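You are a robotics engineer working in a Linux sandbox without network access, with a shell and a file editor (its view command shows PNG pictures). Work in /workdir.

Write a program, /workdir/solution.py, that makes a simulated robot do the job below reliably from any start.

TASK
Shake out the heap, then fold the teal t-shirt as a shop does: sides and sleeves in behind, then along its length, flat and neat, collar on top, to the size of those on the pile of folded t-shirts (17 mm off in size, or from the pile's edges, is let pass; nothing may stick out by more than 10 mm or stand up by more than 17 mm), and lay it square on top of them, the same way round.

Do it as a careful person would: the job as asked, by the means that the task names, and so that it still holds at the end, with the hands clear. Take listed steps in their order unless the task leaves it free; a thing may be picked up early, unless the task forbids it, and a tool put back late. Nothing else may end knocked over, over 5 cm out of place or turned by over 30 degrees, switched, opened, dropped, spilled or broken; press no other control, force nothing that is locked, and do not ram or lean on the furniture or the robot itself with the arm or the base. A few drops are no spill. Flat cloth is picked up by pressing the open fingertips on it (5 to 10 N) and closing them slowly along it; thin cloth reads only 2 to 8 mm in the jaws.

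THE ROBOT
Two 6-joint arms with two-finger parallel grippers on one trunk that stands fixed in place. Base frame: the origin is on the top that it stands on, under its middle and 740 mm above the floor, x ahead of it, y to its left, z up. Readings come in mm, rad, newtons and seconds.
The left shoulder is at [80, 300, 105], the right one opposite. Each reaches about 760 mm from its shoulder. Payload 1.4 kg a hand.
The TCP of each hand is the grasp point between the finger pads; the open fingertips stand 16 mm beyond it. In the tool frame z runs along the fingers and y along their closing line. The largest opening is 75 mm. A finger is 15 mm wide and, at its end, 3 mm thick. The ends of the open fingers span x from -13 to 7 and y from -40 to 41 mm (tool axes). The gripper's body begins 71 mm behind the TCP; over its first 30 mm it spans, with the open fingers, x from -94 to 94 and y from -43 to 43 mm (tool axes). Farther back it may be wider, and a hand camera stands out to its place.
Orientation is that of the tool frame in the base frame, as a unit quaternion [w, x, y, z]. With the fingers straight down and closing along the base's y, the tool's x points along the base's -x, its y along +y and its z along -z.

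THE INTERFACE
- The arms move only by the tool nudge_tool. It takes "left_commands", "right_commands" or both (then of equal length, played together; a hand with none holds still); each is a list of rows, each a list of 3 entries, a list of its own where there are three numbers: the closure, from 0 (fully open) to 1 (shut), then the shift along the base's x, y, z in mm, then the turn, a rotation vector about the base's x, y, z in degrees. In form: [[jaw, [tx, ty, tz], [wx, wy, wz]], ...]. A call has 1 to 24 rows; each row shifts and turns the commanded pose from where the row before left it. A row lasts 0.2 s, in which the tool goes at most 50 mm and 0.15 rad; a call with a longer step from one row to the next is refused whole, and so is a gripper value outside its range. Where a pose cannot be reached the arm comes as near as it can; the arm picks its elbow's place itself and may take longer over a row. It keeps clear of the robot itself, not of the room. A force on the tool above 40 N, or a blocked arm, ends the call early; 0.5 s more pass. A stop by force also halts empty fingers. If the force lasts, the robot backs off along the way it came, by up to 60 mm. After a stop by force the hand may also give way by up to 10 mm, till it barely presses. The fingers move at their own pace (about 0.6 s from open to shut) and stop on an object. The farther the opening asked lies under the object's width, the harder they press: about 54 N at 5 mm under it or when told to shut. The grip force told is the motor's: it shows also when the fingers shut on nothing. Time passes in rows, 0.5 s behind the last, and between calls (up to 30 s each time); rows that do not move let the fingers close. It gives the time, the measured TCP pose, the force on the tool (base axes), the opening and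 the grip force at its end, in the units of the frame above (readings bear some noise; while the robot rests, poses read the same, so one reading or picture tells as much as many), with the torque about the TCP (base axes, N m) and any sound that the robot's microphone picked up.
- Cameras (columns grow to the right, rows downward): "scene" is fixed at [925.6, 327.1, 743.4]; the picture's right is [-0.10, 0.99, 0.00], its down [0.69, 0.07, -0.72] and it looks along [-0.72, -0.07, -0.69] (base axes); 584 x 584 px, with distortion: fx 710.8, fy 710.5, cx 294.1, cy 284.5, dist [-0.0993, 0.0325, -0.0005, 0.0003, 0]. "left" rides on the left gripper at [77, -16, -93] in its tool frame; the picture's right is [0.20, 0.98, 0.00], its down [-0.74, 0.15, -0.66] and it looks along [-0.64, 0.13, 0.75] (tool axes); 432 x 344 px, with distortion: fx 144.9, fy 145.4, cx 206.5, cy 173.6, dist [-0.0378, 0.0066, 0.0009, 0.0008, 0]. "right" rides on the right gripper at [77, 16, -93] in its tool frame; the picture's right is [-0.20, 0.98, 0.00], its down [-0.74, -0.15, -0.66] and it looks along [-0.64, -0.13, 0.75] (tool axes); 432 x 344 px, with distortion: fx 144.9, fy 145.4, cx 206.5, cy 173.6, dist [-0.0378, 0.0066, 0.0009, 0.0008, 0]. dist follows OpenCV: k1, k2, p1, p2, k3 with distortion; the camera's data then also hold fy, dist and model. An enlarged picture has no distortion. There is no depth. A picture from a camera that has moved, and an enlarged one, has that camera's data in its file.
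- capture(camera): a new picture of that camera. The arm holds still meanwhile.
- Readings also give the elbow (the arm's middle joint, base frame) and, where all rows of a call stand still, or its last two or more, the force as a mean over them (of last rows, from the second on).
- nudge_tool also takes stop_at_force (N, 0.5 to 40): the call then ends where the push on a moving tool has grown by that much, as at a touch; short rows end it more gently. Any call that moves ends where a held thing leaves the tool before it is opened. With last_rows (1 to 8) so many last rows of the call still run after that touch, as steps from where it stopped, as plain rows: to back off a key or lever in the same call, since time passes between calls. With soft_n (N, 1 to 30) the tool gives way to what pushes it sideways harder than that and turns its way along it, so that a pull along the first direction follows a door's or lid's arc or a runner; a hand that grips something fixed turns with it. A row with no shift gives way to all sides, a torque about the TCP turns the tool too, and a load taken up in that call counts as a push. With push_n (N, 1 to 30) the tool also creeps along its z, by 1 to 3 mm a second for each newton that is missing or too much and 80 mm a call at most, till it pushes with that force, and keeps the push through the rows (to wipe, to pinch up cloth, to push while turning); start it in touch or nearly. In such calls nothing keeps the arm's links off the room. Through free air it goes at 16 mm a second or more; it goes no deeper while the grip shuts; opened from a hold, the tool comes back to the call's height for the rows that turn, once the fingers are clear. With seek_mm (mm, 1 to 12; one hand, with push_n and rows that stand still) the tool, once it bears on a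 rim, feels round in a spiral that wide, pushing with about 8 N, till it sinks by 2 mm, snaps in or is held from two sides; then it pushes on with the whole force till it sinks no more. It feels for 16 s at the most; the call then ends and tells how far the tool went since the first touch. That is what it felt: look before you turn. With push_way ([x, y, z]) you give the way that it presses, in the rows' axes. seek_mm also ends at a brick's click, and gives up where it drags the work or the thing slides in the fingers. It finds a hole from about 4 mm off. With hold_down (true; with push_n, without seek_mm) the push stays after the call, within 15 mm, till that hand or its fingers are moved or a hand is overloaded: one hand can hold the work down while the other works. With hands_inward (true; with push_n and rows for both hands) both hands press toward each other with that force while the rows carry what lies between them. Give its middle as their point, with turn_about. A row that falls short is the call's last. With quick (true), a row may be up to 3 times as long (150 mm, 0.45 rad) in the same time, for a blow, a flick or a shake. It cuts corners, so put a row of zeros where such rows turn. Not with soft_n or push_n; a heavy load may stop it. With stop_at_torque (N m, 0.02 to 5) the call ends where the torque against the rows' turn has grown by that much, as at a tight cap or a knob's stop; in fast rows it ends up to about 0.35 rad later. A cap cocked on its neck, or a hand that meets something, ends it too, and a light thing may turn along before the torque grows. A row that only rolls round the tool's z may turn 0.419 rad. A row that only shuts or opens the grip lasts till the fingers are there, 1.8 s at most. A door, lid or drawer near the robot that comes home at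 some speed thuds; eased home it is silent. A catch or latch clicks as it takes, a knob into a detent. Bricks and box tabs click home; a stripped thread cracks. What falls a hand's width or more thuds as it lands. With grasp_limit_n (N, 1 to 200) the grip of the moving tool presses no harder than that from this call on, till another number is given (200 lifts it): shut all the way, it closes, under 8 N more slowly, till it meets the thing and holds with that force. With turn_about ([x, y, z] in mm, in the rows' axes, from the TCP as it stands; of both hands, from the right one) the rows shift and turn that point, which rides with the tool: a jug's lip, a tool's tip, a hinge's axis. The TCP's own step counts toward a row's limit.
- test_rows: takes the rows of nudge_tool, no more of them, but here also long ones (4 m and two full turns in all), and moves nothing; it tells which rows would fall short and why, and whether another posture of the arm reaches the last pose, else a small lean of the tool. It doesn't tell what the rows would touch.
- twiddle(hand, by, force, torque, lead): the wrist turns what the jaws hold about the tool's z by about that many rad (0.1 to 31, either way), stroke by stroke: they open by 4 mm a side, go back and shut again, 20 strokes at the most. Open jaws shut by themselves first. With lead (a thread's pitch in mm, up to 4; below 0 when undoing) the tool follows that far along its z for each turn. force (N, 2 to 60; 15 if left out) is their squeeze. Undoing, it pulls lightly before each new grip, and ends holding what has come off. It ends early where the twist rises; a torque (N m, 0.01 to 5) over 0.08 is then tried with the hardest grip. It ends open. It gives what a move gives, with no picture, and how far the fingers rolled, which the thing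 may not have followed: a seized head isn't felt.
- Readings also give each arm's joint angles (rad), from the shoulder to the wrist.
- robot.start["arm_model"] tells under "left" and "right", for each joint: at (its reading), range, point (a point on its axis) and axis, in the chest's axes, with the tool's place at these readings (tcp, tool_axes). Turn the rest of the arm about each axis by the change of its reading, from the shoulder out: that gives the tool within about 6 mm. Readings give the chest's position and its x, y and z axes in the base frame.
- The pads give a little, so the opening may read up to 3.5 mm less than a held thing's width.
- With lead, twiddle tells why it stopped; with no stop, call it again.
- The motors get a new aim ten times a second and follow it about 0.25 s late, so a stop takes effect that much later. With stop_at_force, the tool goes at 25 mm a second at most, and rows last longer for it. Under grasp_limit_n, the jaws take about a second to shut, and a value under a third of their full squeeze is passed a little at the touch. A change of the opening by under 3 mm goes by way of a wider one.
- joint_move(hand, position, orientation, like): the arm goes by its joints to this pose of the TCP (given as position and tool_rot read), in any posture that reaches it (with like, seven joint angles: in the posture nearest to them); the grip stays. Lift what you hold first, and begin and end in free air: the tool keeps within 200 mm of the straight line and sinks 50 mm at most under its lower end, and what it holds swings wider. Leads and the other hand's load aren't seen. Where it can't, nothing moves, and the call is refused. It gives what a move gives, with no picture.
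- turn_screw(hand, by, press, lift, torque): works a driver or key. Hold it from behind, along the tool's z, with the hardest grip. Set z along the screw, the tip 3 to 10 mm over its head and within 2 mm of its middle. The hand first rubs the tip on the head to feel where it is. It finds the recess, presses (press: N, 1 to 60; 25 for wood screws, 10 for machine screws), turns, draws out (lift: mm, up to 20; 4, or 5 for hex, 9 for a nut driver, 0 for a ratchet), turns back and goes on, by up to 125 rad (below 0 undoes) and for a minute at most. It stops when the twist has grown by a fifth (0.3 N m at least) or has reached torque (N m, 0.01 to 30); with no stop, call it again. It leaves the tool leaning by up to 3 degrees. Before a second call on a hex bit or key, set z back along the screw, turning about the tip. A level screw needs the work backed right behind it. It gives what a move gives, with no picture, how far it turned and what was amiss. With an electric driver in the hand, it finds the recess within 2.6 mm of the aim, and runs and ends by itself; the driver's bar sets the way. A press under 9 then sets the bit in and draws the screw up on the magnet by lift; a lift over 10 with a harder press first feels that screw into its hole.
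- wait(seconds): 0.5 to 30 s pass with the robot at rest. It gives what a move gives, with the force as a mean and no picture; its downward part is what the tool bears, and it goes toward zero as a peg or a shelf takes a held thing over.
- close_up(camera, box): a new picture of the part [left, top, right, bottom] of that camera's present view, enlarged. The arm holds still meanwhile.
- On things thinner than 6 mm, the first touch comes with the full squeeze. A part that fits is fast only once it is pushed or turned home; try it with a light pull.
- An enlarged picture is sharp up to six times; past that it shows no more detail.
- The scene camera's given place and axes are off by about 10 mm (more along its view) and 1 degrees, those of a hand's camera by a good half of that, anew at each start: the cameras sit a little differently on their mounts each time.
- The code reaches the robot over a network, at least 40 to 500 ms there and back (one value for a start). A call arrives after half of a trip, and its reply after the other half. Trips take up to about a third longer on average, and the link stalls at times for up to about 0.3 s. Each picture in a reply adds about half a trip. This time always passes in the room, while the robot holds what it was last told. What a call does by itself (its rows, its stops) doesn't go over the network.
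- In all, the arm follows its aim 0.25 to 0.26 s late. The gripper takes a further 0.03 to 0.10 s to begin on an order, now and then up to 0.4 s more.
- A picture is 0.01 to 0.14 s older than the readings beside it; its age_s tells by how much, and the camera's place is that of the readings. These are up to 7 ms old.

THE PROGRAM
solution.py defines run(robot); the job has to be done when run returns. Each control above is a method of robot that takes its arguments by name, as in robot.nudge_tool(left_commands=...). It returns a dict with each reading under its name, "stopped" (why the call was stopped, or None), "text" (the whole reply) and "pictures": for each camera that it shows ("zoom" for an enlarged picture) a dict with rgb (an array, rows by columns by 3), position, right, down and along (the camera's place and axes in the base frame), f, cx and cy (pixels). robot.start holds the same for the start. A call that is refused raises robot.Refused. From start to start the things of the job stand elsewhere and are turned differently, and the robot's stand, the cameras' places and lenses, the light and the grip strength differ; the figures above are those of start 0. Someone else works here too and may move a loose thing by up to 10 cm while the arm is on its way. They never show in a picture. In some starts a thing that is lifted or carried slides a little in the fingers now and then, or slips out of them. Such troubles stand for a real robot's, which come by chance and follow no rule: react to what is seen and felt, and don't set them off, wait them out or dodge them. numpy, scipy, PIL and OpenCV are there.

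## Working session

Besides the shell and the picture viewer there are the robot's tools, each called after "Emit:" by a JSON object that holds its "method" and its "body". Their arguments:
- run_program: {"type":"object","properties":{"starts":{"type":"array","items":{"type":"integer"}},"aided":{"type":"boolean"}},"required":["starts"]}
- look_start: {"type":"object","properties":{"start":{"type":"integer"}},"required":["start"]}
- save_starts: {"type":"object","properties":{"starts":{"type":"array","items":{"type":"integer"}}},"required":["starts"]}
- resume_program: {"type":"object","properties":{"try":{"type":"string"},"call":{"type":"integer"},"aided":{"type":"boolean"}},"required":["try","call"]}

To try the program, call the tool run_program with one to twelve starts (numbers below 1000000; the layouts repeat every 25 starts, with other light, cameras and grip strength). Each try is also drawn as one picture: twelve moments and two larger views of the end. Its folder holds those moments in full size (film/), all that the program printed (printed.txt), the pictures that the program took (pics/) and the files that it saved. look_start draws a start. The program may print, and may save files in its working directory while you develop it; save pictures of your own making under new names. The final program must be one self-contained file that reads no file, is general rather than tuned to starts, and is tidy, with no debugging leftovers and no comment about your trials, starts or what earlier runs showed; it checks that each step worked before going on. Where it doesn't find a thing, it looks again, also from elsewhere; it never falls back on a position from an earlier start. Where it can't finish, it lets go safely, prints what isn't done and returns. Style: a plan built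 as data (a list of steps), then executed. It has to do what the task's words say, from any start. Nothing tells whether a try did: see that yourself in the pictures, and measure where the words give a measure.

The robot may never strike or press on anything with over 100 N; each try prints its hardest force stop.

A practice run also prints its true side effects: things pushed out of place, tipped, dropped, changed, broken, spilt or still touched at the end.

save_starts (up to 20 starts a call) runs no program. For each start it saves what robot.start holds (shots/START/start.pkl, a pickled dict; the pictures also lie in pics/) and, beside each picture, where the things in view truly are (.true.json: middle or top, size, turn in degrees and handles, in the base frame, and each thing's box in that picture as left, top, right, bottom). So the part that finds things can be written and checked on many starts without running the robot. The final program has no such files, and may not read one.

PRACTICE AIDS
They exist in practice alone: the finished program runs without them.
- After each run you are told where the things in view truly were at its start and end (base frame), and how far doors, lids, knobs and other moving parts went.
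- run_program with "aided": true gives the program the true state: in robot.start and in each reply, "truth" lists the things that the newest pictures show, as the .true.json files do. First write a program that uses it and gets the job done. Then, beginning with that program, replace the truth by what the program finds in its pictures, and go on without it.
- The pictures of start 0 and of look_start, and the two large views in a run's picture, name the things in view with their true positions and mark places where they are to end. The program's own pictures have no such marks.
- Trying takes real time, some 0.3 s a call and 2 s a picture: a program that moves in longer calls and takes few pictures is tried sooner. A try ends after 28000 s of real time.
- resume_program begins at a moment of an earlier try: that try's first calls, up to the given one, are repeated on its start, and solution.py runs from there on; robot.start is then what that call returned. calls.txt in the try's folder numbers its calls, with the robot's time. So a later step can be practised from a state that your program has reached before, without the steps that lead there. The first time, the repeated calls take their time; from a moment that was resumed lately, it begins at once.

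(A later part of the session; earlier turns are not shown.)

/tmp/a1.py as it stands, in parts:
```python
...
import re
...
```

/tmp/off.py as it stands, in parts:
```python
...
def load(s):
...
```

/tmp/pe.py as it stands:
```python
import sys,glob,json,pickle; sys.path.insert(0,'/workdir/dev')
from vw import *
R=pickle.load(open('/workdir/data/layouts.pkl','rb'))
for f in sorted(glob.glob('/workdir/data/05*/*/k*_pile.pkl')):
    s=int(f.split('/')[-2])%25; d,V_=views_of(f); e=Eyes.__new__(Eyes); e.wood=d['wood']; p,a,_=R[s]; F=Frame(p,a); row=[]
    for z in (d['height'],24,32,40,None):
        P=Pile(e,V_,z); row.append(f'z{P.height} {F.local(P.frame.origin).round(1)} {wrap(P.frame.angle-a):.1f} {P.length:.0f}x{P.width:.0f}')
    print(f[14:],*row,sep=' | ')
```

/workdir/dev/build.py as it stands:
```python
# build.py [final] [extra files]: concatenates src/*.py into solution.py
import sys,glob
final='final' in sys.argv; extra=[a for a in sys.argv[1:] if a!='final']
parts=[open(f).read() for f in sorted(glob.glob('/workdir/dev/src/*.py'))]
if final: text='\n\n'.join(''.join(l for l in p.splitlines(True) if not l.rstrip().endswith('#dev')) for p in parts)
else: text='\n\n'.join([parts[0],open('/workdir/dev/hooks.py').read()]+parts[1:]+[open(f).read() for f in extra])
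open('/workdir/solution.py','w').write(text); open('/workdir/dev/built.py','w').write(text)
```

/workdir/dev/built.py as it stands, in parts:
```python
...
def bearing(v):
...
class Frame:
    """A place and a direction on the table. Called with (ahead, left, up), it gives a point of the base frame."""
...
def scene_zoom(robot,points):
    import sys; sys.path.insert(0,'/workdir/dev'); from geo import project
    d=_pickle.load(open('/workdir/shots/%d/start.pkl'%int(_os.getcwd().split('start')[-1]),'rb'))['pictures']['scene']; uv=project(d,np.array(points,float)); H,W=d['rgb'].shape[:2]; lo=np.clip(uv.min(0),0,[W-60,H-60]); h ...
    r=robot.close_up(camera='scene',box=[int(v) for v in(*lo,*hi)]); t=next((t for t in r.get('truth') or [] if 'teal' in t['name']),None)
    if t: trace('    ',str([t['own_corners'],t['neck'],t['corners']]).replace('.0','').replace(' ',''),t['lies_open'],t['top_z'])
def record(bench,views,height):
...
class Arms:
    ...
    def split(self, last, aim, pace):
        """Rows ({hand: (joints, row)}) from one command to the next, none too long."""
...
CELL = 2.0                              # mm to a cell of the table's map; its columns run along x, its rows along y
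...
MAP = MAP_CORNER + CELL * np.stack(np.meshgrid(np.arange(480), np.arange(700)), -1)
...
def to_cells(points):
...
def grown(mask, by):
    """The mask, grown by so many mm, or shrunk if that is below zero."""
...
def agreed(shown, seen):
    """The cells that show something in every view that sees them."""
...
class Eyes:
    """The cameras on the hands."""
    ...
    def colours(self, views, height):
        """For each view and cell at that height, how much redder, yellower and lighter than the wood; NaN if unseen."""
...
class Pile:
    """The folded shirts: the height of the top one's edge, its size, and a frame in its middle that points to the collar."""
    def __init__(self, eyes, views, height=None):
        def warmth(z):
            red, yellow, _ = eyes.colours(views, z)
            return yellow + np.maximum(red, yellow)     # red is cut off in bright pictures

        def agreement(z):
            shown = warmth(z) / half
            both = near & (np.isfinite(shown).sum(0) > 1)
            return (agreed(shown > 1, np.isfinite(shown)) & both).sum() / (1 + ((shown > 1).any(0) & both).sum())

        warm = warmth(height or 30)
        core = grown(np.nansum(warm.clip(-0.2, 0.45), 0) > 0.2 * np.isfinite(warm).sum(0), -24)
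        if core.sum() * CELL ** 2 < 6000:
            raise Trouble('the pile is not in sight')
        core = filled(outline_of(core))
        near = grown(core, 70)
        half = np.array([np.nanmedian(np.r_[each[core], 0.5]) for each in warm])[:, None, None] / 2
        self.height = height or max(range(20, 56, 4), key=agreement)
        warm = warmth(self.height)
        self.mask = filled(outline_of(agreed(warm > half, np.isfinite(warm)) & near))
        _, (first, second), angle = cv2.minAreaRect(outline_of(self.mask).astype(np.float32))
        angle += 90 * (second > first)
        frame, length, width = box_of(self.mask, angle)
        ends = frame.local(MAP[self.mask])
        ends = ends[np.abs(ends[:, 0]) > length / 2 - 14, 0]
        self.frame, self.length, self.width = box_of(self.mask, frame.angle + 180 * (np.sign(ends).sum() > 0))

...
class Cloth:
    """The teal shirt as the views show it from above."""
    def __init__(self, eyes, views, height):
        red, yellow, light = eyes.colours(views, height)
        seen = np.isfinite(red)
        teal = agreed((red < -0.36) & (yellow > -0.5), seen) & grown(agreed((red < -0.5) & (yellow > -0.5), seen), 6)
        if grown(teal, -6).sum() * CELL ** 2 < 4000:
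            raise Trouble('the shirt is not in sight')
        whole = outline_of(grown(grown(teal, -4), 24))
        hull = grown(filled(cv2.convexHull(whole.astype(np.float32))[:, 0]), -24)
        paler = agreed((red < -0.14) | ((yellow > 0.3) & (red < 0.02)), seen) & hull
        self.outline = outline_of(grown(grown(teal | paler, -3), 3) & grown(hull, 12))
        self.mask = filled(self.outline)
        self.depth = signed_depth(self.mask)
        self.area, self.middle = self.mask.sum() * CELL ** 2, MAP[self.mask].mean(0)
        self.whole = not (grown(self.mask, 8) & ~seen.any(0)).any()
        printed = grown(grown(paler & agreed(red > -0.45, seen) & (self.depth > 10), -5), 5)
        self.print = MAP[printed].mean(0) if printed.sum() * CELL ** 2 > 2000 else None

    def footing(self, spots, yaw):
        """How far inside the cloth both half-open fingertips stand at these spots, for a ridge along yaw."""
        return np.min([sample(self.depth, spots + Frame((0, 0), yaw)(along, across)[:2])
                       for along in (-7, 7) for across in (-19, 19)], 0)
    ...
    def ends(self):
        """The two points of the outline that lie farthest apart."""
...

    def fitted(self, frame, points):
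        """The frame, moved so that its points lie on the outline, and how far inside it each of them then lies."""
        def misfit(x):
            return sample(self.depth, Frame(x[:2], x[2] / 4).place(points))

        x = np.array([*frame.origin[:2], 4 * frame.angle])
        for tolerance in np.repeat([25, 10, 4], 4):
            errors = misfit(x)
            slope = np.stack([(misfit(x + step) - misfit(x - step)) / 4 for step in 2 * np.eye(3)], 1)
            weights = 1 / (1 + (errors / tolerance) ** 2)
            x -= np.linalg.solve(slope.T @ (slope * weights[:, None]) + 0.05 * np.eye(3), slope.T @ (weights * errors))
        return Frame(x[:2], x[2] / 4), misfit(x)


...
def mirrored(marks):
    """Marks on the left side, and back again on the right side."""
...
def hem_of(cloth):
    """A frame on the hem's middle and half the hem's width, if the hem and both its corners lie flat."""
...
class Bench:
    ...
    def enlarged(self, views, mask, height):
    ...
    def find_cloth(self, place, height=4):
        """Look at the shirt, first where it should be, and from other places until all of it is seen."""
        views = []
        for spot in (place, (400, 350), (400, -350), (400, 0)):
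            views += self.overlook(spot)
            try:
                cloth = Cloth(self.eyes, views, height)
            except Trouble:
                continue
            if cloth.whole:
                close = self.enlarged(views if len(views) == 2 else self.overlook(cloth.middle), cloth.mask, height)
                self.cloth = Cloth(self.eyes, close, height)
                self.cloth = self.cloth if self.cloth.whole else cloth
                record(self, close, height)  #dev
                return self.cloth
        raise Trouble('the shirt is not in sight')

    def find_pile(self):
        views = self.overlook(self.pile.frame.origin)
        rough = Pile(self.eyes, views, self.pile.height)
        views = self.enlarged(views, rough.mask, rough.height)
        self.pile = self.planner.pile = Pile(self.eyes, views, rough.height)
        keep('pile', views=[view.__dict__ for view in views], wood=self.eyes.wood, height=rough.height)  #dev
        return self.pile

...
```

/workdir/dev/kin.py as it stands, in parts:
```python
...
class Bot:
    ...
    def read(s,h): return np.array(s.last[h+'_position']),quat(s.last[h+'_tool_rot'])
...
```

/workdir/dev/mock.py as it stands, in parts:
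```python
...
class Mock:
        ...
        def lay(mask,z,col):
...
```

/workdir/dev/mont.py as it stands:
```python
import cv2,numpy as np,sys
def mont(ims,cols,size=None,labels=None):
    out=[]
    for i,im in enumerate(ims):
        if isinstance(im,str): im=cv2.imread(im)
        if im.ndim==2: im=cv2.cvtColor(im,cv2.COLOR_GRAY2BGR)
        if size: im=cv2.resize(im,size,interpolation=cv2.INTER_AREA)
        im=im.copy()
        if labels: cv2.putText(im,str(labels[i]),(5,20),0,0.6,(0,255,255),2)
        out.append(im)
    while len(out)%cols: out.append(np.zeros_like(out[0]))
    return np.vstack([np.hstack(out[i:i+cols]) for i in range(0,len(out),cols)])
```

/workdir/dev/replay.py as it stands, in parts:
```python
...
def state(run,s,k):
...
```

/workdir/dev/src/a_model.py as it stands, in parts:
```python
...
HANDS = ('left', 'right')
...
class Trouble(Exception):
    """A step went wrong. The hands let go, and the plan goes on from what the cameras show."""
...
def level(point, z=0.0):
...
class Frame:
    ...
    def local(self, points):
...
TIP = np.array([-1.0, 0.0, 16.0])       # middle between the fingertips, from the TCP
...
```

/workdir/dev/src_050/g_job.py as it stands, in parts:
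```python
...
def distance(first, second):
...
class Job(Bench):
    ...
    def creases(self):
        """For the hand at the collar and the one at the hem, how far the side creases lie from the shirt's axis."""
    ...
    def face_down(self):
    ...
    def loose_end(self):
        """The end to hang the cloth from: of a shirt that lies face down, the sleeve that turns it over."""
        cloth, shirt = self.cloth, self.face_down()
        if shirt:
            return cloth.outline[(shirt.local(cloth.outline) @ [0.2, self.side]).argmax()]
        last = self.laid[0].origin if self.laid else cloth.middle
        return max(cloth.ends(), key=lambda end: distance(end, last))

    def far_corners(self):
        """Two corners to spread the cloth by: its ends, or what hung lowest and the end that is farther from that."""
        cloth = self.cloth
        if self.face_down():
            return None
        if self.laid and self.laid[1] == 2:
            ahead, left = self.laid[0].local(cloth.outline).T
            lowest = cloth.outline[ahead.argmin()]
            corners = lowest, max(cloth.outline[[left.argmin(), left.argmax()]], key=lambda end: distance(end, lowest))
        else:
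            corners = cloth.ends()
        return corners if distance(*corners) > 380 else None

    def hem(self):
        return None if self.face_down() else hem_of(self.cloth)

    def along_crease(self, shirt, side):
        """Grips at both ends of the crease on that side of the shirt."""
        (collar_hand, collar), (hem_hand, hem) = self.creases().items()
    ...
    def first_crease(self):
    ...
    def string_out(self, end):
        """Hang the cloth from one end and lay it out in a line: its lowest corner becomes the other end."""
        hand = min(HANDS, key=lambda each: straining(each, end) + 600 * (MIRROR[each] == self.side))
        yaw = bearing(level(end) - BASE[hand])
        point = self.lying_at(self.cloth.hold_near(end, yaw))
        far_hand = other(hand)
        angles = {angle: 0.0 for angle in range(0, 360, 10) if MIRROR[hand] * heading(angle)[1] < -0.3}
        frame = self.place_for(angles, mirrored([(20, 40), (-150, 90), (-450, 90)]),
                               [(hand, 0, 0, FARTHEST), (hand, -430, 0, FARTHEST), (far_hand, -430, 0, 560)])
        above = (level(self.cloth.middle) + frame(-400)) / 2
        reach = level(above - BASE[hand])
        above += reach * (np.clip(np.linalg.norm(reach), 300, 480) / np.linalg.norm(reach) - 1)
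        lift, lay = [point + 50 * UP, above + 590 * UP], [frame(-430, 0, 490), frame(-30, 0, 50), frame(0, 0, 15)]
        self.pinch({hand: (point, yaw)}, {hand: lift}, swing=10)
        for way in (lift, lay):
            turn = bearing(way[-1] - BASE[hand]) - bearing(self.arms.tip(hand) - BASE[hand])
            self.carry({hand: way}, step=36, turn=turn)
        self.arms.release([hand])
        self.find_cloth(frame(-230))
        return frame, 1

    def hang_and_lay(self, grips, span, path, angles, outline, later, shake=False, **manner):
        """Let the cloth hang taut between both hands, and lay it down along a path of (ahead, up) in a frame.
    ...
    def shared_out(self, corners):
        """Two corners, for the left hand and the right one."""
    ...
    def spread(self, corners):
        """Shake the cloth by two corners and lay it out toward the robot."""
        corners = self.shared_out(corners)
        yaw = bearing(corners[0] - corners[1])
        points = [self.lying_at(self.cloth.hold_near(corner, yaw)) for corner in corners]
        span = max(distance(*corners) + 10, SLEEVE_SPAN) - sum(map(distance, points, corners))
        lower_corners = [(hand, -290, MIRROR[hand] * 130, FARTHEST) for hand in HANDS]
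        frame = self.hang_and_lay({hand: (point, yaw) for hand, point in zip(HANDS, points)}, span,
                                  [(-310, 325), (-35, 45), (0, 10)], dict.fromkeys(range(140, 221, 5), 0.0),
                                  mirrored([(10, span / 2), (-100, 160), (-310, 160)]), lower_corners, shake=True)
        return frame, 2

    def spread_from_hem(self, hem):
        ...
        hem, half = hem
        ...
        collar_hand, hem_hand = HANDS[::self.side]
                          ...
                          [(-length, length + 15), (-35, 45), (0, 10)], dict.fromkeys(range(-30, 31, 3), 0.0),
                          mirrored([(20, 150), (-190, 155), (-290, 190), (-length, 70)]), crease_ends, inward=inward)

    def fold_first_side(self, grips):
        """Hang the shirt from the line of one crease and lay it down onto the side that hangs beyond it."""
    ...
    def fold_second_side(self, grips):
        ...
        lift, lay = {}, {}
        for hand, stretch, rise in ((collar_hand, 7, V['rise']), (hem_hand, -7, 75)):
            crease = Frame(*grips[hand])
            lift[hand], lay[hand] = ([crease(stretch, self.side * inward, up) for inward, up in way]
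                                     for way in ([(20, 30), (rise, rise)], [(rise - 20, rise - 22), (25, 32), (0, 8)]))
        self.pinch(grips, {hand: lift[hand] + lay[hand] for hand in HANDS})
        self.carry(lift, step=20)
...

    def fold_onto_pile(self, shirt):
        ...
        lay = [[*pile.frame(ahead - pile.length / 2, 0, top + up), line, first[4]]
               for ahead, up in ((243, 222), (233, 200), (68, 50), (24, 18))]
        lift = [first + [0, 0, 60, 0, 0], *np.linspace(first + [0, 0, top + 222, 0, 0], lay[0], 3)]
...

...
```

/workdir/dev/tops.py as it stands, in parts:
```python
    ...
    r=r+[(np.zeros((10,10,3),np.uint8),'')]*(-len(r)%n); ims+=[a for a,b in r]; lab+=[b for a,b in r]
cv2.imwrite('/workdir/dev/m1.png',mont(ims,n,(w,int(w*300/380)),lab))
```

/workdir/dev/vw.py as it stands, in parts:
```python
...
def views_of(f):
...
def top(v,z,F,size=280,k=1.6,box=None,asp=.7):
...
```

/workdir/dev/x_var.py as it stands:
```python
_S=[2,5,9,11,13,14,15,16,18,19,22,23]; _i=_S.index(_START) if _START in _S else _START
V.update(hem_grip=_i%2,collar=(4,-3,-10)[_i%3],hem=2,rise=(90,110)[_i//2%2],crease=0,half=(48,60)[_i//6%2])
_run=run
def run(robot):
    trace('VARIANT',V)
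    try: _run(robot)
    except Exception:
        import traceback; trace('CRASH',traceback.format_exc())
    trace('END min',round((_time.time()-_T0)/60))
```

```bash
cd /workdir/dev; cat > /tmp/sub.py <<'E'
def sub(f,a,b):
    f='/workdir/dev/src/'+f+'.py'; s=open(f).read(); assert s.count(a)==1,(f,s.count(a),a); open(f,'w').write(s.replace(a,b))
E
python - <<'E'
import sys; sys.path.insert(0,'/tmp'); from sub import sub
sub('a_model',"""                parts += [2 * (tcp + axes @ TIP - point), turn @ weights.T,
""","""                parts += [2 * (tcp + axes @ TIP - point), turn @ weights.T,
                          x[:, 6 * i + 4, None] * np.interp(point[2], (220, 360), (0, 25)),   # high up, a straight wrist
""")
E
python build.py x_var.py; python /tmp/a1.py; python /tmp/a3.py | head -24
```

```text
2 0 ['place 560,20 -30 cost 236', "stance 90 ['l yaw 33 tilt 30 lean 0', 'r yaw 34 tilt 16 lean 0']"] 53 gap 48 own [143, 26] q0 1.36 e [np.float64(0.74), np.float64(0.5)]
5 0 ['place 550,10 -30 cost 222', "stance 93 ['l yaw 61 tilt 30 lean 0', 'r yaw 61 tilt 21 lean 0']"] 62 gap 82 own [143, 27] q0 1.31 e [np.float64(0.75), np.float64(0.66)]
9 0 ['place 570,60 -30 cost 267', "stance 116 ['l yaw 58 tilt 30 lean 0', 'r yaw 58 tilt 17 lean 0']"] 57 gap 69 own [143, 25] q0 1.37 e [np.float64(0.83), np.float64(0.44)]
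11 0 ['place 550,30 -30 cost 234', "stance 115 ['l yaw 60 tilt 30 lean 0', 'r yaw 60 tilt 17 lean 0']"] 62 gap 73 own [143, 27] q0 1.34 e [np.float64(0.81), np.float64(0.59)]
13 0 ['place 550,30 -30 cost 236', "stance 97 ['l yaw -120 tilt -15 lean -0', 'r yaw 60 tilt 23 lean 0']"] 63 gap 75 own [143, 28] q0 1.36 e [np.float64(0.51), np.float64(0.48)]
14 0 ['place 550,10 -30 cost 223', "stance 86 ['l yaw -122 tilt -15 lean -0', 'r yaw 58 tilt 23 lean 0']"] 58 gap 76 own [143, 28] q0 1.31 e [np.float64(0.44), np.float64(0.58)]
15 0 ['place 570,60 -30 cost 262', "stance 90 ['l yaw 61 tilt 30 lean 0', 'r yaw 61 tilt 23 lean 0']"] 58 gap 84 own [143, 30] q0 1.38 e [np.float64(0.83), np.float64(0.45)]
16 0 ['place 590,60 -30 cost 277', "stance 92 ['l yaw 65 tilt 30 lean 0', 'r yaw 65 tilt 23 lean 0']"] 59 gap 81 own [143, 30] q0 1.31 e [np.float64(0.78), np.float64(0.51)]
18 0 ['place 580,60 -30 cost 271', "stance 115 ['l yaw 63 tilt 30 lean 0', 'r yaw 63 tilt 18 lean 0']"] 57 gap 76 own [143, 31] q0 1.34 e [np.float64(0.81), np.float64(0.46)]
19 0 ['place 550,-10 -30 cost 217', "stance 94 ['l yaw -123 tilt -15 lean -0', 'r yaw 57 tilt 20 lean 0']"] 59 gap 63 own [143, 25] q0 1.28 e [np.float64(0.36), np.float64(0.64)]
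22 0 ['place 550,40 -30 cost 244', "stance 112 ['l yaw 53 tilt 30 lean 0', 'r yaw 53 tilt 19 lean 0']"] 61 gap 72 own [143, 21] q0 1.38 e [np.float64(0.83), np.float64(0.44)]
23 0 ['place 570,40 -30 cost 245', "stance 103 ['l yaw 73 tilt 30 lean 0', 'r yaw 73 tilt 21 lean 0']"] 60 gap 80 own [143, 28] q0 1.37 e [np.float64(0.79), np.float64(0.49)]
l [-0.17  0.57  1.04  1.26 -0.46 -1.15] [522. 269. 127.] own 145 r [ 0.8   0.58  1.    1.23 -0.04 -0.23] [379.  23. 125.] own 126 gap 79 ['l yaw 59 tilt 30 lean -4', 'r yaw 59 tilt 19 lean -2']
l [-0.14  0.48  0.85  1.44 -0.43 -1.12] [503. 278. 212.] own 143 r [ 0.86  0.55  0.71  1.44  0.03 -0.19] [360.  29. 212.] own 87 gap 94 ['l yaw 58 tilt 31 lean -9', 'r yaw 59 tilt 25 lean -6']
l [-0.03  0.29  0.82  1.44 -0.21 -1.06] [477. 289. 294.] own 143 r [ 0.95  0.43  0.61  1.44  0.08 -0.17] [332.  40. 294.] own 87 gap 122 ['l yaw 57 tilt 30 lean -24', 'r yaw 59 tilt 38 lean -10']
l [ 0.08  0.16  0.73  1.44 -0.04 -1.06] [448. 301. 375.] own 143 r [ 0.98  0.31  0.55  1.31  0.02 -0.12] [308.  56. 383.] own 111 gap 140 ['l yaw 56 tilt 35 lean -39', 'r yaw 59 tilt 56 lean -7']
l [ 0.16  0.01  0.73  1.44  0.   -1.06] [404. 318. 426.] own 143 r [ 1.06  0.21  0.55  1.19 -0.01  0.03] [261.  70. 447.] own 114 gap 138 ['l yaw 55 tilt 45 lean -46', 'r yaw 61 tilt 68 lean 2']
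l [ 0.26 -0.15  0.82  1.44  0.02 -1.02] [353. 335. 446.] own 143 r [ 1.13  0.18  0.55  1.17 -0.09  0.32] [209.  84. 468.] own 68 gap 134 ['l yaw 54 tilt 52 lean -48', 'r yaw 63 tilt 71 lean 19']
l [ 0.37 -0.34  0.97  1.44  0.04 -0.95] [298. 348. 445.] own 143 r [ 1.23  0.17  0.55  1.24 -0.16  0.39] [152.  90. 458.] own 29 gap 135 ['l yaw 53 tilt 57 lean -47', 'r yaw 70 tilt 68 lean 24']
l [ 0.41 -0.44  1.06  1.42  0.01 -0.84] [272. 356. 438.] own 143 r [ 1.26  0.21  0.56  1.24 -0.26  0.27] [130. 108. 434.] own 29 gap 121 ['l yaw 50 tilt 61 lean -42', 'r yaw 79 tilt 65 lean 20']
l [ 0.3  -0.39  1.16  1.4  -0.05 -0.77] [298. 352. 397.] own 144 r [ 1.33  0.25  0.58  1.37 -0.04  0.08] [145.  98. 384.] own 31 gap 135 ['l yaw 48 tilt 53 lean -34', 'r yaw 76 tilt 54 lean 5']
l [ 0.21 -0.35  1.23  1.37 -0.08 -0.83] [320. 338. 371.] own 144 r [ 1.34  0.15  0.76  1.29  0.04 -0.2 ] [166.  84. 379.] own 33 gap 138 ['l yaw 49 tilt 47 lean -33', 'r yaw 82 tilt 54 lean -10']
l [ 0.14 -0.38  1.36  1.27 -0.11 -0.88] [336. 325. 350.] own 145 r [ 1.28  0.01  1.06  1.12  0.04 -0.27] [191.  71. 355.] own 52 gap 138 ['l yaw 48 tilt 46 lean -33', 'r yaw 81 tilt 54 lean -14']
l [-0.03 -0.29  1.49  1.16 -0.25 -0.96] [375. 303. 303.] own 147 r [ 1.19 -0.14  1.43  0.9   0.04 -0.39] [227.  50. 312.] own 78 gap 139 ['l yaw 49 tilt 42 lean -29', 'r yaw 80 tilt 54 lean -19']
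l [-0.24 -0.02  1.32  1.33 -0.57 -1.08] [404. 283. 267.] own 145 r [ 1.09 -0.23  1.69  0.72  0.02 -0.51] [260.  30. 271.] own 102 gap 126 ['l yaw 52 tilt 42 lean -12', 'r yaw 80 tilt 53 lean -24']
l [-0.37  0.26  1.18  1.44 -0.79 -1.2 ] [439. 261. 226.] own 143 r [ 0.96 -0.27  1.89  0.55 -0.07 -0.62] [294.  10. 229.] own 132 gap 119 ['l yaw 54 tilt 47 lean -0', 'r yaw 80 tilt 53 lean -26']
l [-0.39  0.49  1.05  1.4  -0.8  -1.25] [488. 234. 176.] own 144 r [ 0.77 -0.22  2.08  0.37 -0.22 -0.73] [338. -13. 168.] own 150 gap 114 ['l yaw 55 tilt 47 lean 2', 'r yaw 80 tilt 52 lean -26']
l [-0.41  0.7   0.92  1.32 -0.81 -1.27] [532. 208. 126.] own 145 r [ 0.61 -0.12  2.19  0.18 -0.35 -0.83] [380. -39. 118.] own 140 gap 115 ['l yaw 55 tilt 47 lean 1', 'r yaw 80 tilt 52 lean -25']

l [-0.26  0.55  1.13  1.32 -0.24  1.88] [521. 264. 126.] own 145 r [ 0.79  0.43  1.25  1.04 -0.07 -0.21] [372.  21. 126.] own 148 gap 82 ['l yaw -122 tilt -15 lean 3', 'r yaw 58 tilt 24 lean -1']
l [-0.24  0.43  1.04  1.44 -0.21  1.9 ] [504. 271. 193.] own 143 r [ 0.83  0.51  0.9   1.32 -0.04 -0.17] [358.  29. 183.] own 108 gap 80 ['l yaw -122 tilt -16 lean 9', 'r yaw 58 tilt 24 lean -2']
l [-0.2   0.26  1.03  1.44 -0.14  1.93] [485. 281. 263.] own 143 r [ 0.91  0.45  0.68  1.44  0.04 -0.14] [337.  33. 263.] own 87 gap 115 ['l yaw -123 tilt -17 lean 19', 'r yaw 58 tilt 33 lean -6']
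l [-0.13  0.09  0.98  1.44 -0.03  1.95] [456. 293. 344.] own 143 r [ 0.97  0.36  0.55  1.38  0.01 -0.11] [312.  52. 350.] own 97 gap 146 ['l yaw -124 tilt -20 lean 33', 'r yaw 59 tilt 49 lean -5']
l [-0.09 -0.01  0.85  1.44  0.01  1.91] [426. 306. 423.] own 143 r [ 1.02  0.23  0.55  1.22  0.   -0.04] [283.  60. 432.] own 123 gap 162 ['l yaw -124 tilt -29 lean 46', 'r yaw 59 tilt 65 lean -2']
l [-0.03 -0.26  1.01  1.44  0.03  1.91] [354. 326. 443.] own 143 r [ 1.13  0.16  0.55  1.2  -0.07  0.3 ] [208.  76. 466.] own 70 gap 165 ['l yaw -123 tilt -35 lean 51', 'r yaw 63 tilt 71 lean 17']
l [-0.01 -0.51  1.18  1.44  0.02  1.89] [284. 335. 444.] own 143 r [ 1.21  0.15  0.55  1.29 -0.22  0.42] [140.  79. 455.] own 29 gap 167 ['l yaw -123 tilt -41 lean 55', 'r yaw 71 tilt 66 lean 27']
```

```bash
cd /workdir/dev; cat > /tmp/flat.py <<'E'
import sys,re; sys.path.insert(0,'/workdir/dev')
from vw import *
import built as B
B.trace=lambda *a:None
run=sys.argv[1]; op=sys.argv[3]; ims=[]; lab=[]
for s in sys.argv[2].split(','):
    L=open(f'/workdir/data/{run}/{s}/log.txt').read()
    if 'OP '+op not in L: continue
    ks=re.findall(r'SEEN k(\d+)',L[L.index('OP '+op):])
    if not ks: continue
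    d,V_=views_of(f'/workdir/data/{run}/{s}/k{ks[0]}_cloth.pkl'); t=d['truth']
    c=np.array(t['own_corners'])[:,:2]; n=np.array(t['neck'])[:2]; h=(c[0]+c[1])/2; F=Frame((h+n)/2,bearing(n-h))
    ims.append(top(V_[int(sys.argv[4])],6,F,240,float(sys.argv[5]),None,float(sys.argv[6]))); lab.append(f"{s} z{t['top_z']:.0f}")
cv2.imwrite('/workdir/dev/m1.png',mont(ims,int(sys.argv[7]),None,lab))
E
python /tmp/flat.py 050 9,13,15,18,16,5,11,14,19,23 'lay it flat' 0 0.85 0.9 5
```

```text
(no output)
```

View /workdir/dev/m1.png

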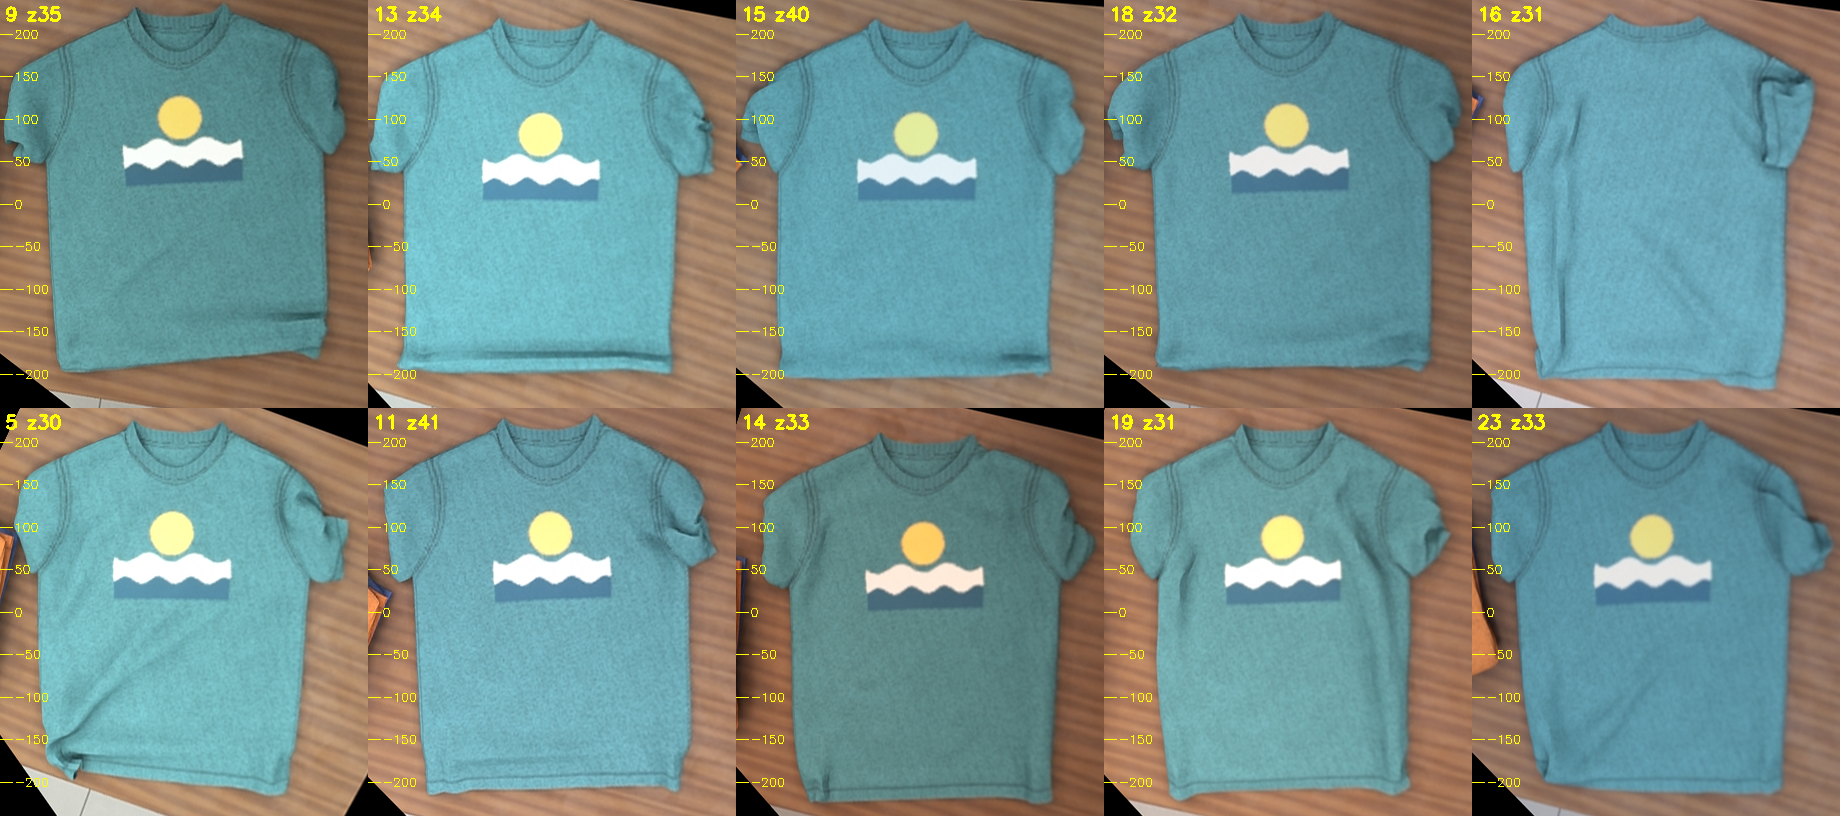

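```bash
cd /workdir/dev; python /tmp/pe.py; cat > /tmp/a4.py <<'E'
import sys; sys.path.insert(0,'/workdir/dev')
from vw import *
for f in sorted(glob.glob('/workdir/data/050/*/k*_pile.pkl')):
    d,V_=views_of(f); e=Eyes.__new__(Eyes); e.wood=d['wood']; P=Pile(e,V_,32)
    near=grown(P.mask,-20); ring=grown(P.mask,12)&~grown(P.mask,-12); sc=[]
    for z in range(20,62,2):
        r,y,l=e.colours(V_,z); w=y+np.maximum(r,y); w=w/np.array([np.nanmedian(a[near]) for a in w])[:,None,None]
        m=[(a.clip(0.2,0.8)) for a in w]; dd=np.nanmean(np.abs(m[0]-m[1])[ring])
        L=[np.nan_to_num(a-cv2.GaussianBlur(np.nan_to_num(a),(0,0),3))[near] for a in l]
        sc.append((z,dd,np.corrcoef(*L)[0,1]))
    sc=np.array(sc); print(f[14:],d['height'],'edge',sc[sc[:,1].argmin(),0],'texture',sc[sc[:,2].argmax(),0],sc[:,2].max().round(2))
E
python /tmp/a4.py; cat /tmp/st.py; python - <<'E'
import json
print([t for t in json.load(open('/workdir/shots/8/pics/000_scene.true.json'))][:6] if True else '')
E
```

```text
050/15/k012_pile.pkl | z28 [1.4 4.3] 1.6 220x178 | z24 [0.9 4.4] 1.6 221x180 | z32 [2.2 4.1] 1.6 217x177 | z40 [3.6 3.8] 1.5 211x173 | z28 [1.4 4.3] 1.6 220x178
050/5/k012_pile.pkl | z36 [2.8 3.7] 1.2 213x175 | z24 [0.3 5.6] 0.7 221x176 | z32 [2.1 4.3] 1.0 216x176 | z40 [3.4 3.3] 1.2 209x174 | z28 [1.2 4.8] 0.8 219x176
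050/9/k012_pile.pkl | z40 [ 3.2 -4.3] 3.5 212x173 | z24 [ 1.2 -2.5] 3.3 222x175 | z32 [ 2.5 -3.5] 3.3 218x174 | z40 [ 3.2 -4.3] 3.5 212x173 | z36 [ 3.  -3.9] 3.4 215x173
050/15/k012_pile.pkl 28 edge 28.0 texture 32.0 0.89
050/5/k012_pile.pkl 36 edge 28.0 texture 32.0 0.69
050/9/k012_pile.pkl 40 edge 36.0 texture 36.0 0.43
import sys,glob,json,pickle; sys.path.insert(0,'/workdir/dev')
from vw import *
def sweep(V_,F,zs,k=1,size=140):
    g=(np.mgrid[-size*k:size*k,-size*k:size*k]/k).transpose(1,2,0)*[-1,-1]; S=[]
    G=[cv2.cvtColor(v.rgb,cv2.COLOR_RGB2GRAY).astype(np.float32) for v in V_]
    for z in zs:
        P=np.dstack([F.place(g),np.full(g.shape[:2],z)]); I=[]
        for v,gr in zip(V_,G):
            a=cv2.remap(cv2.GaussianBlur(gr,(0,0),.7),v.pixels(P)[0],None,cv2.INTER_LINEAR); a=cv2.GaussianBlur(a,(0,0),.8)-cv2.GaussianBlur(a,(0,0),3); I.append(a/np.sqrt(cv2.GaussianBlur(a*a,(0,0),3)+.05))
        S.append(cv2.GaussianBlur(I[0]*I[1],(0,0),5))
    S=np.array(S); return np.array(zs)[S.argmax(0)],S.max(0)
if __name__=='__main__':
  run=sys.argv[1]; ims=[]; lab=[]
  for s in sys.argv[2].split(','):
    D=f'/workdir/data/{run}/{s}/'; fp=sorted(glob.glob(D+'k*_pile.pkl'))[-1]; d,V_=views_of(fp); e=Eyes.__new__(Eyes); e.wood=d['wood']; P=Pile(e,V_,32)
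    fs=sorted(glob.glob(D+'k*_cloth.pkl')); after=[f for f in fs if f>fp][0]
    for nm,W in(('pile',V_),('teal',views_of(after)[1])):
        z,c=sweep(W,P.frame,np.arange(20,100,1.)); im=cv2.applyColorMap(((z-30)*4).clip(0,255).astype(np.uint8),cv2.COLORMAP_JET); im[c<.15]=0; m=z[60:230,75:205][c[60:230,75:205]>.15]
        ims.append(cv2.resize(im,None,fx=1.5,fy=1.5)); lab.append(f'{s} {nm} {np.percentile(m,[5,50,95,99.5]).round()}'); print(lab[-1],np.median(c[60:230,75:205]).round(2),W[0].rgb.shape)
  cv2.imwrite('/workdir/dev/m1.png',mont(ims,4,None,lab))
['time_s', 'things']
```

```bash
cd /workdir/dev; python - <<'E'
import sys; sys.path.insert(0,'/tmp'); from sub import sub
sub('d_things',"range(20, 56, 4)","range(20, 56, 2)")
sub('d_things',"""        self.print = MAP[printed].mean(0) if printed.sum() * CELL ** 2 > 2000 else None
""","""        self.print = MAP[printed].mean(0) if printed.sum() * CELL ** 2 > 2000 else None
        sun, wave = (MAP[printed & agreed(sign * yellow > 0.03, seen)] for sign in (1, -1))
        clear = min(len(sun), len(wave)) * CELL ** 2 > 800
        self.chest = Frame(wave.mean(0), bearing(sun.mean(0) - wave.mean(0))) if clear else None    # looks to the collar
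""")
sub('d_things',"""    def fitted(self""","""    def bluntness(self, point):
        return (np.linalg.norm(MAP[self.mask] - point, axis=1) < 50).sum()

    def fitted(self""")
sub('f_bench',"""        rough = Pile(self.eyes, views, self.pile.height)
        views = self.enlarged(views, rough.mask, rough.height)
        self.pile = self.planner.pile = Pile(self.eyes, views, rough.height)
""","""        rough = Pile(self.eyes, views, self.pile.height)
        views = self.enlarged(views, rough.mask, rough.height)
        self.pile = self.planner.pile = Pile(self.eyes, views)
""")
sub('f_bench',"""                self.cloth = Cloth(self.eyes, close, height)
                self.cloth = self.cloth if self.cloth.whole else cloth
                record(self, close, height)  #dev
                return self.cloth
        raise Trouble('the shirt is not in sight')
""","""                closer = Cloth(self.eyes, close, height)
                self.cloth = closer if closer.whole else cloth
                record(self, close, height)  #dev
                return
        self.cloth = Cloth(self.eyes, views, height)
        record(self, views, height)  #dev
""")
sub('g_job','''        """The end to hang the cloth from: of a shirt that lies face down, the sleeve that turns it over."""
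        cloth, shirt = self.cloth, self.face_down()
        if shirt:
            return cloth.outline[(shirt.local(cloth.outline) @ [0.2, self.side]).argmax()]
        last = self.laid[0].origin if self.laid else cloth.middle
        return max(cloth.ends(), key=lambda end: distance(end, last))
''','''        """The end to hang the cloth from: a pointed one, or one that brings the shirt's front to the top."""
        cloth, shirt = self.cloth, self.face_down()
        if shirt:
            return cloth.outline[(shirt.local(cloth.outline) @ [-1, self.side]).argmax()]
        if self.laid and self.laid[1] == 1:
            return max(cloth.ends(), key=lambda end: distance(end, self.laid[0].origin))
        if self.laid and cloth.chest:
            return cloth.outline[(cloth.chest.local(cloth.outline) @ [0.3, -self.side]).argmax()]
        return min(cloth.ends(), key=cloth.bluntness)
''')
sub('g_job','''        cloth = self.cloth
        if self.face_down():
            return None
        if self.laid and self.laid[1] == 2:
            ahead, left = self.laid[0].local(cloth.outline).T
            lowest = cloth.outline[ahead.argmin()]
            corners = lowest, max(cloth.outline[[left.argmin(), left.argmax()]], key=lambda end: distance(end, lowest))
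        else:
            corners = cloth.ends()
        return corners if distance(*corners) > 380 else None

    def hem(self):
        return None if self.face_down() else hem_of(self.cloth)
''','''        cloth = self.cloth
        frame, hands = self.laid or (None, 0)
        if hands == 0 or (hands == 2 and cloth.area < 78000):
            return None
        corners = cloth.ends()
        if hands == 2 and not (cloth.chest and cloth.chest.ahead @ frame.ahead > 0.8):
            ahead, left = frame.local(cloth.outline).T
            lowest = cloth.outline[ahead.argmin()]
            corners = lowest, max(cloth.outline[[left.argmin(), left.argmax()]], key=lambda end: distance(end, lowest))
        corners = self.shared_out(corners)
        face_up = not cloth.chest or level(corners[1] - corners[0]) @ cloth.chest.left > 0
        return corners if face_up and distance(*corners) > 380 else None

    def hem(self):
        return hem_of(self.cloth) if self.cloth.area > 92000 and not self.face_down() else None
''')
sub('g_job','''        corners = self.shared_out(corners)
        yaw = bearing''','''        yaw = bearing''')
sub('g_job','''mirrored([(20, 150), (-190, 155), (-290, 190), (-length, 70)]), crease_ends, inward=inward)
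''','''mirrored([(20, 150), (-190, 155), (-290, 190), (-length, 70)]), crease_ends, inward=inward)
        return frame, 0
''')
sub('g_job','''        self.hang_and_lay({hand: (point, yaw) for hand, point in zip(HANDS, points)}, span,
                          [(-length''','''        frame = self.hang_and_lay({hand: (point, yaw) for hand, point in zip(HANDS, points)}, span,
                          [(-length''')
sub('g_job','''        for hand, stretch, rise in ((collar_hand, 7, V['rise']), (hem_hand, -7, 75)):
            crease = Frame(*grips[hand])
            lift[hand], lay[hand] = ([crease(stretch, self.side * inward, up) for inward, up in way]
                                     for way in ([(20, 30), (rise, rise)], [(rise - 20, rise - 22), (25, 32), (0, 8)]))
''','''        for hand, stretch, half in ((collar_hand, 7, self.creases()[collar_hand]), (hem_hand, -7, self.creases()[hem_hand])):
            crease, rise = Frame(*grips[hand]), 2 * half - V['slack']
            lift[hand], lay[hand] = ([crease(stretch, self.side * inward, up) for inward, up in way]
                                     for way in ([(20, 35), (80, 115), (rise, rise)], [(25, 32), (0, 8)]))
''')
sub('g_job',"((243, 222), (233, 200), (68, 50), (24, 18))","((246, 222), (236, 200), (77, 50), (33, 18))")
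E
grep -n "hands == 0" -B3 -A16 src/g_job.py | head -5; cat > /tmp/a5.py <<'E'
import sys,re; sys.path.insert(0,'/workdir/dev')
from replay import *
B.trace=lambda *a:None
for s in (2,5,9,11,13,14,15,16,18,19,22,23):
    L=open(f'/workdir/data/050/{s}/log.txt').read().split('\n'); laid=None; op=''
    for l in L:
        if l.startswith('OP'): op=l
        if l.startswith('  place'): m=re.findall(r'-?\d+',l); F=Frame((int(m[0]),int(m[1])),int(m[2]))
        if l.startswith('SEEN'):
            if 'fold' in op: break
            k=int(l[6:9]); j=state('050',s,k); j.laid=(F,1 if 'string' in op else 2 if 'shake' in op else 0) if op else None; V.update(collar=-8,hem=-5)
            c=j.cloth; t=j.truth; C=np.array(t['own_corners'])[:,:2]
            nm=lambda p:f'c{np.linalg.norm(C-p[:2],axis=1).argmin()}({np.linalg.norm(C-p[:2],axis=1).min():.0f})'
            r='first' if j.first_crease() else 'hem' if j.hem() else ('spread',[nm(p) for p in j.far_corners()]) if j.far_corners() is not None else ('string',nm(j.loose_end()))
            print(s,k,op[3:12],round(c.area),'chest',c.chest and round(c.chest.angle),'true',round(bearing(np.array(t['neck'])[:2]-(C[0]+C[1])/2)),r)
E
python build.py x_var.py; python /tmp/a5.py
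```

```text
49-        """Two corners to spread the cloth by: its ends, or what hung lowest and the end that is farther from that."""
50-        cloth = self.cloth
51-        frame, hands = self.laid or (None, 0)
52:        if hands == 0 or (hands == 2 and cloth.area < 78000):
53-            return None
2 2  29376 chest None true -55 ('string', 'c2(19)')
2 3 string th 47784 chest None true 71 ('spread', ['c2(25)', 'c3(16)'])
2 5 shake it  45016 chest None true 64 ('string', 'c3(17)')
2 7 shake it  68568 chest None true 78 ('string', 'c2(42)')
2 9 lay it fl 85792 chest None true 164 ('string', 'c2(9)')
2 11 lay it fl 88880 chest None true 166 ('string', 'c0(7)')
2 13 lay it fl 114900 chest None true -128 ('string', 'c1(10)')
5 2  29584 chest None true -55 ('string', 'c2(22)')
5 3 string th 52928 chest None true 70 ('spread', ['c2(34)', 'c3(15)'])
5 5 shake it  107664 chest 154 true 150 hem
5 7 lay it fl 130528 chest 155 true 156 first
9 2  30060 chest None true -55 ('string', 'c2(20)')
9 3 string th 58916 chest 157 true 90 ('spread', ['c2(56)', 'c3(28)'])
9 5 shake it  102264 chest None true 144 hem
9 7 lay it fl 135948 chest 152 true 147 first
11 2  28816 chest None true 125 ('string', 'c2(16)')
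11 3 string th 51304 chest None true 57 ('spread', ['c2(28)', 'c0(1)'])
11 5 shake it  89072 chest None true 30 ('spread', ['c2(21)', 'c3(34)'])
11 7 shake it  105896 chest None true 147 hem
11 9 lay it fl 138576 chest 151 true 149 first
13 2  28128 chest None true 125 ('string', 'c2(5)')
13 3 string th 60444 chest None true 26 ('spread', ['c2(12)', 'c0(13)'])
13 5 shake it  94964 chest None true 37 ('spread', ['c2(19)', 'c3(25)'])
13 7 shake it  98088 chest None true 152 hem
13 9 lay it fl 134492 chest 150 true 151 first
14 2  30040 chest None true -55 ('string', 'c2(14)')
14 3 string th 51548 chest None true 76 ('spread', ['c2(31)', 'c3(26)'])
14 5 shake it  109456 chest 162 true 147 hem
14 7 lay it fl 134312 chest 152 true 149 first
15 2  30188 chest None true -55 ('string', 'c2(20)')
15 3 string th 51448 chest None true 79 ('spread', ['c2(36)', 'c3(21)'])
15 5 shake it  105756 chest None true 148 hem
15 7 lay it fl 135064 chest 150 true 149 first
16 2  29696 chest None true -55 ('string', 'c2(21)')
16 3 string th 55608 chest None true 68 ('spread', ['c3(90)', 'c1(7)'])
16 5 shake it  96100 chest None true 27 ('spread', ['c3(71)', 'c2(17)'])
16 7 shake it  102372 chest None true 151 hem
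16 9 lay it fl 128552 chest None true 152 ('string', 'c1(25)')
16 10 string th 54180 chest None true 113 ('string', 'c0(15)')
16 11 string th 40208 chest None true -115 ('string', 'c3(140)')
18 2  30252 chest None true -55 ('string', 'c2(18)')
18 3 string th 54920 chest None true 111 ('spread', ['c2(28)', 'c3(6)'])
18 5 shake it  108320 chest None true 156 hem
18 7 lay it fl 136728 chest 151 true 148 first
19 2  29724 chest None true -55 ('string', 'c2(16)')
19 3 string th 49424 chest None true 91 ('spread', ['c2(18)', 'c3(15)'])
19 5 shake it  100712 chest 172 true 144 hem
19 7 lay it fl 129112 chest 150 true 149 first
22 2  29120 chest None true -55 ('string', 'c2(23)')
22 3 string th 55996 chest None true 51 ('spread', ['c3(87)', 'c1(6)'])
22 5 shake it  90900 chest 16 true 37 ('string', 'c2(13)')
22 7 shake it  106964 chest None true 130 hem
22 10 lay it fl 75816 chest None true 149 ('string', 'c3(62)')
22 12 string th 26300 chest None true -77 ('string', 'c1(59)')
23 2  29220 chest None true 125 ('string', 'c2(24)')
23 3 string th 52956 chest None true 78 ('spread', ['c2(33)', 'c0(10)'])
23 5 shake it  92060 chest None true 46 ('spread', ['c2(27)', 'c3(5)'])
23 8 shake it  101268 chest None true 161 hem
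23 10 lay it fl 135656 chest 152 true 152 first
```

```bash
cd /workdir/dev; cat > /tmp/a6.py <<'E'
import sys,re; sys.path.insert(0,'/workdir/dev')
from vw import *
ims=[]
for s,k in ((16,5),(5,3),(9,5),(15,5),(2,3),(22,5)):
    d,V_=views_of(f'/workdir/data/050/{s}/k{k:03d}_cloth.pkl'); e=Eyes.__new__(Eyes); e.wood=d['wood']; c=Cloth(e,V_,4); r,y,l=e.colours(V_,4)
    p=d['print']; i,j=to_cells(p).astype(int); sl=(slice(j-55,j+55),slice(i-55,i+55))
    for v in (0,1):
        for a in (r,y): ims.append(cv2.resize(cv2.applyColorMap((np.nan_to_num(a[v][sl])*200+128).clip(0,255).astype(np.uint8),cv2.COLORMAP_JET),None,fx=2,fy=2))
    pr=(r>-0.45).all(0)&(c.depth>10); 
    print(s,k,[(np.percentile(y[v][pr],[10,50,75,90]).round(2),np.percentile(r[v][pr&(y[v]>0)],[10,50,90]).round(2)) for v in(0,1)],(pr&(y>0.03).all(0)).sum()*4,(pr&(y<-0.03).all(0)).sum()*4)
cv2.imwrite('m1.png',mont(ims,8))
E
python /tmp/a6.py
```

```text
16 5 [(array([-0.21, -0.18,  0.2 ,  0.28]), array([-0.23, -0.19, -0.16])), (array([-0.21, -0.19, -0.07,  0.  ]), array([-0.22, -0.22, -0.22]))] 296 3456
5 3 [(array([-0.28, -0.25, -0.1 ,  0.23]), array([-0.21, -0.2 , -0.19])), (array([-0.32, -0.29,  0.05,  0.16]), array([-0.25, -0.23, -0.21]))] 520 2092
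9 5 [(array([-0.24, -0.23, -0.22,  0.42]), array([-0.18, -0.09, -0.09])), (array([-0.28, -0.26, -0.25,  0.28]), array([-0.19, -0.13, -0.12]))] 380 2784
15 5 [(array([-0.25, -0.23, -0.23,  0.19]), array([-0.23, -0.22, -0.2 ])), (array([-0.27, -0.26, -0.26,  0.16]), array([-0.25, -0.24, -0.23]))] 616 3444
2 3 [(array([-0.29, -0.29, -0.01,  0.27]), array([-0.24, -0.22, -0.21])), (array([-0.31, -0.3 ,  0.12,  0.24]), array([-0.28, -0.26, -0.25]))] 784 2540
22 5 [(array([-0.27, -0.25,  0.35,  0.48]), array([-0.2 , -0.12, -0.07])), (array([-0.29, -0.26,  0.29,  0.44]), array([-0.18, -0.14, -0.09]))] 1196 2764
```

```bash
cd /workdir/dev; python - <<'E'
import sys; sys.path.insert(0,'/tmp'); from sub import sub
sub('d_things',"""        sun, wave = (MAP[printed & agreed(sign * yellow > 0.03, seen)] for sign in (1, -1))
        clear = min(len(sun), len(wave)) * CELL ** 2 > 800
        self.chest = Frame(wave.mean(0), bearing(sun.mean(0) - wave.mean(0))) if clear else None    # looks to the collar
""","""        inked = (red > -0.45) & ((red < -0.07) | (yellow > 0.25)) & (self.depth > 10)
        sun, wave = (np.concatenate([MAP[grown(each, -4)] for each in inked & (sign * (yellow + 0.1) > 0)]) for sign in (1, -1))
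        clear = min(len(sun), len(wave)) * CELL ** 2 > 350 * len(views)
        self.chest = Frame(wave.mean(0), bearing(sun.mean(0) - wave.mean(0))) if clear else None    # looks to the collar
""")
E
python build.py x_var.py; python /tmp/a5.py | grep -v first
```

```text
2 2  29376 chest None true -55 ('string', 'c2(19)')
2 3 string th 47784 chest 163 true 71 ('spread', ['c2(25)', 'c3(16)'])
2 5 shake it  45016 chest 151 true 64 ('string', 'c2(35)')
2 7 shake it  68568 chest None true 78 ('string', 'c2(42)')
2 9 lay it fl 85792 chest None true 164 ('string', 'c2(9)')
2 11 lay it fl 88880 chest None true 166 ('string', 'c0(7)')
2 13 lay it fl 114900 chest None true -128 ('string', 'c1(10)')
5 2  29584 chest None true -55 ('string', 'c2(22)')
5 3 string th 52928 chest 160 true 70 ('spread', ['c2(34)', 'c3(15)'])
5 5 shake it  107664 chest 157 true 150 hem
9 2  30060 chest None true -55 ('string', 'c2(20)')
9 3 string th 58916 chest 151 true 90 ('spread', ['c2(56)', 'c3(28)'])
9 5 shake it  102264 chest 156 true 144 hem
11 2  28816 chest None true 125 ('string', 'c2(16)')
11 3 string th 51304 chest None true 57 ('spread', ['c2(28)', 'c0(1)'])
11 5 shake it  89072 chest None true 30 ('spread', ['c2(21)', 'c3(34)'])
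11 7 shake it  105896 chest None true 147 hem
13 2  28128 chest None true 125 ('string', 'c2(5)')
13 3 string th 60444 chest None true 26 ('spread', ['c2(12)', 'c0(13)'])
13 5 shake it  94964 chest None true 37 ('spread', ['c2(19)', 'c3(25)'])
13 7 shake it  98088 chest None true 152 hem
14 2  30040 chest None true -55 ('string', 'c2(14)')
14 3 string th 51548 chest -165 true 76 ('spread', ['c2(31)', 'c3(26)'])
14 5 shake it  109456 chest 163 true 147 hem
15 2  30188 chest None true -55 ('string', 'c2(20)')
15 3 string th 51448 chest 171 true 79 ('spread', ['c2(36)', 'c3(21)'])
15 5 shake it  105756 chest 148 true 148 hem
16 2  29696 chest None true -55 ('string', 'c2(21)')
16 3 string th 55608 chest None true 68 ('spread', ['c3(90)', 'c1(7)'])
16 5 shake it  96100 chest 3 true 27 ('string', 'c2(17)')
16 7 shake it  102372 chest None true 151 hem
16 9 lay it fl 128552 chest None true 152 ('string', 'c1(25)')
16 10 string th 54180 chest None true 113 ('string', 'c0(15)')
16 11 string th 40208 chest None true -115 ('string', 'c3(140)')
18 2  30252 chest None true -55 ('string', 'c2(18)')
18 3 string th 54920 chest None true 111 ('spread', ['c2(28)', 'c3(6)'])
18 5 shake it  108320 chest 153 true 156 hem
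19 2  29724 chest None true -55 ('string', 'c2(16)')
19 3 string th 49424 chest None true 91 ('spread', ['c2(18)', 'c3(15)'])
19 5 shake it  100712 chest 178 true 144 hem
22 2  29120 chest None true -55 ('string', 'c2(23)')
22 3 string th 55996 chest None true 51 ('spread', ['c3(87)', 'c1(6)'])
22 5 shake it  90900 chest 15 true 37 ('string', 'c2(13)')
22 7 shake it  106964 chest None true 130 hem
22 10 lay it fl 75816 chest None true 149 ('string', 'c3(62)')
22 12 string th 26300 chest None true -77 ('string', 'c1(59)')
23 2  29220 chest None true 125 ('string', 'c2(24)')
23 3 string th 52956 chest None true 78 ('spread', ['c2(33)', 'c0(10)'])
23 5 shake it  92060 chest None true 46 ('spread', ['c2(27)', 'c3(5)'])
23 8 shake it  101268 chest None true 161 hem
```

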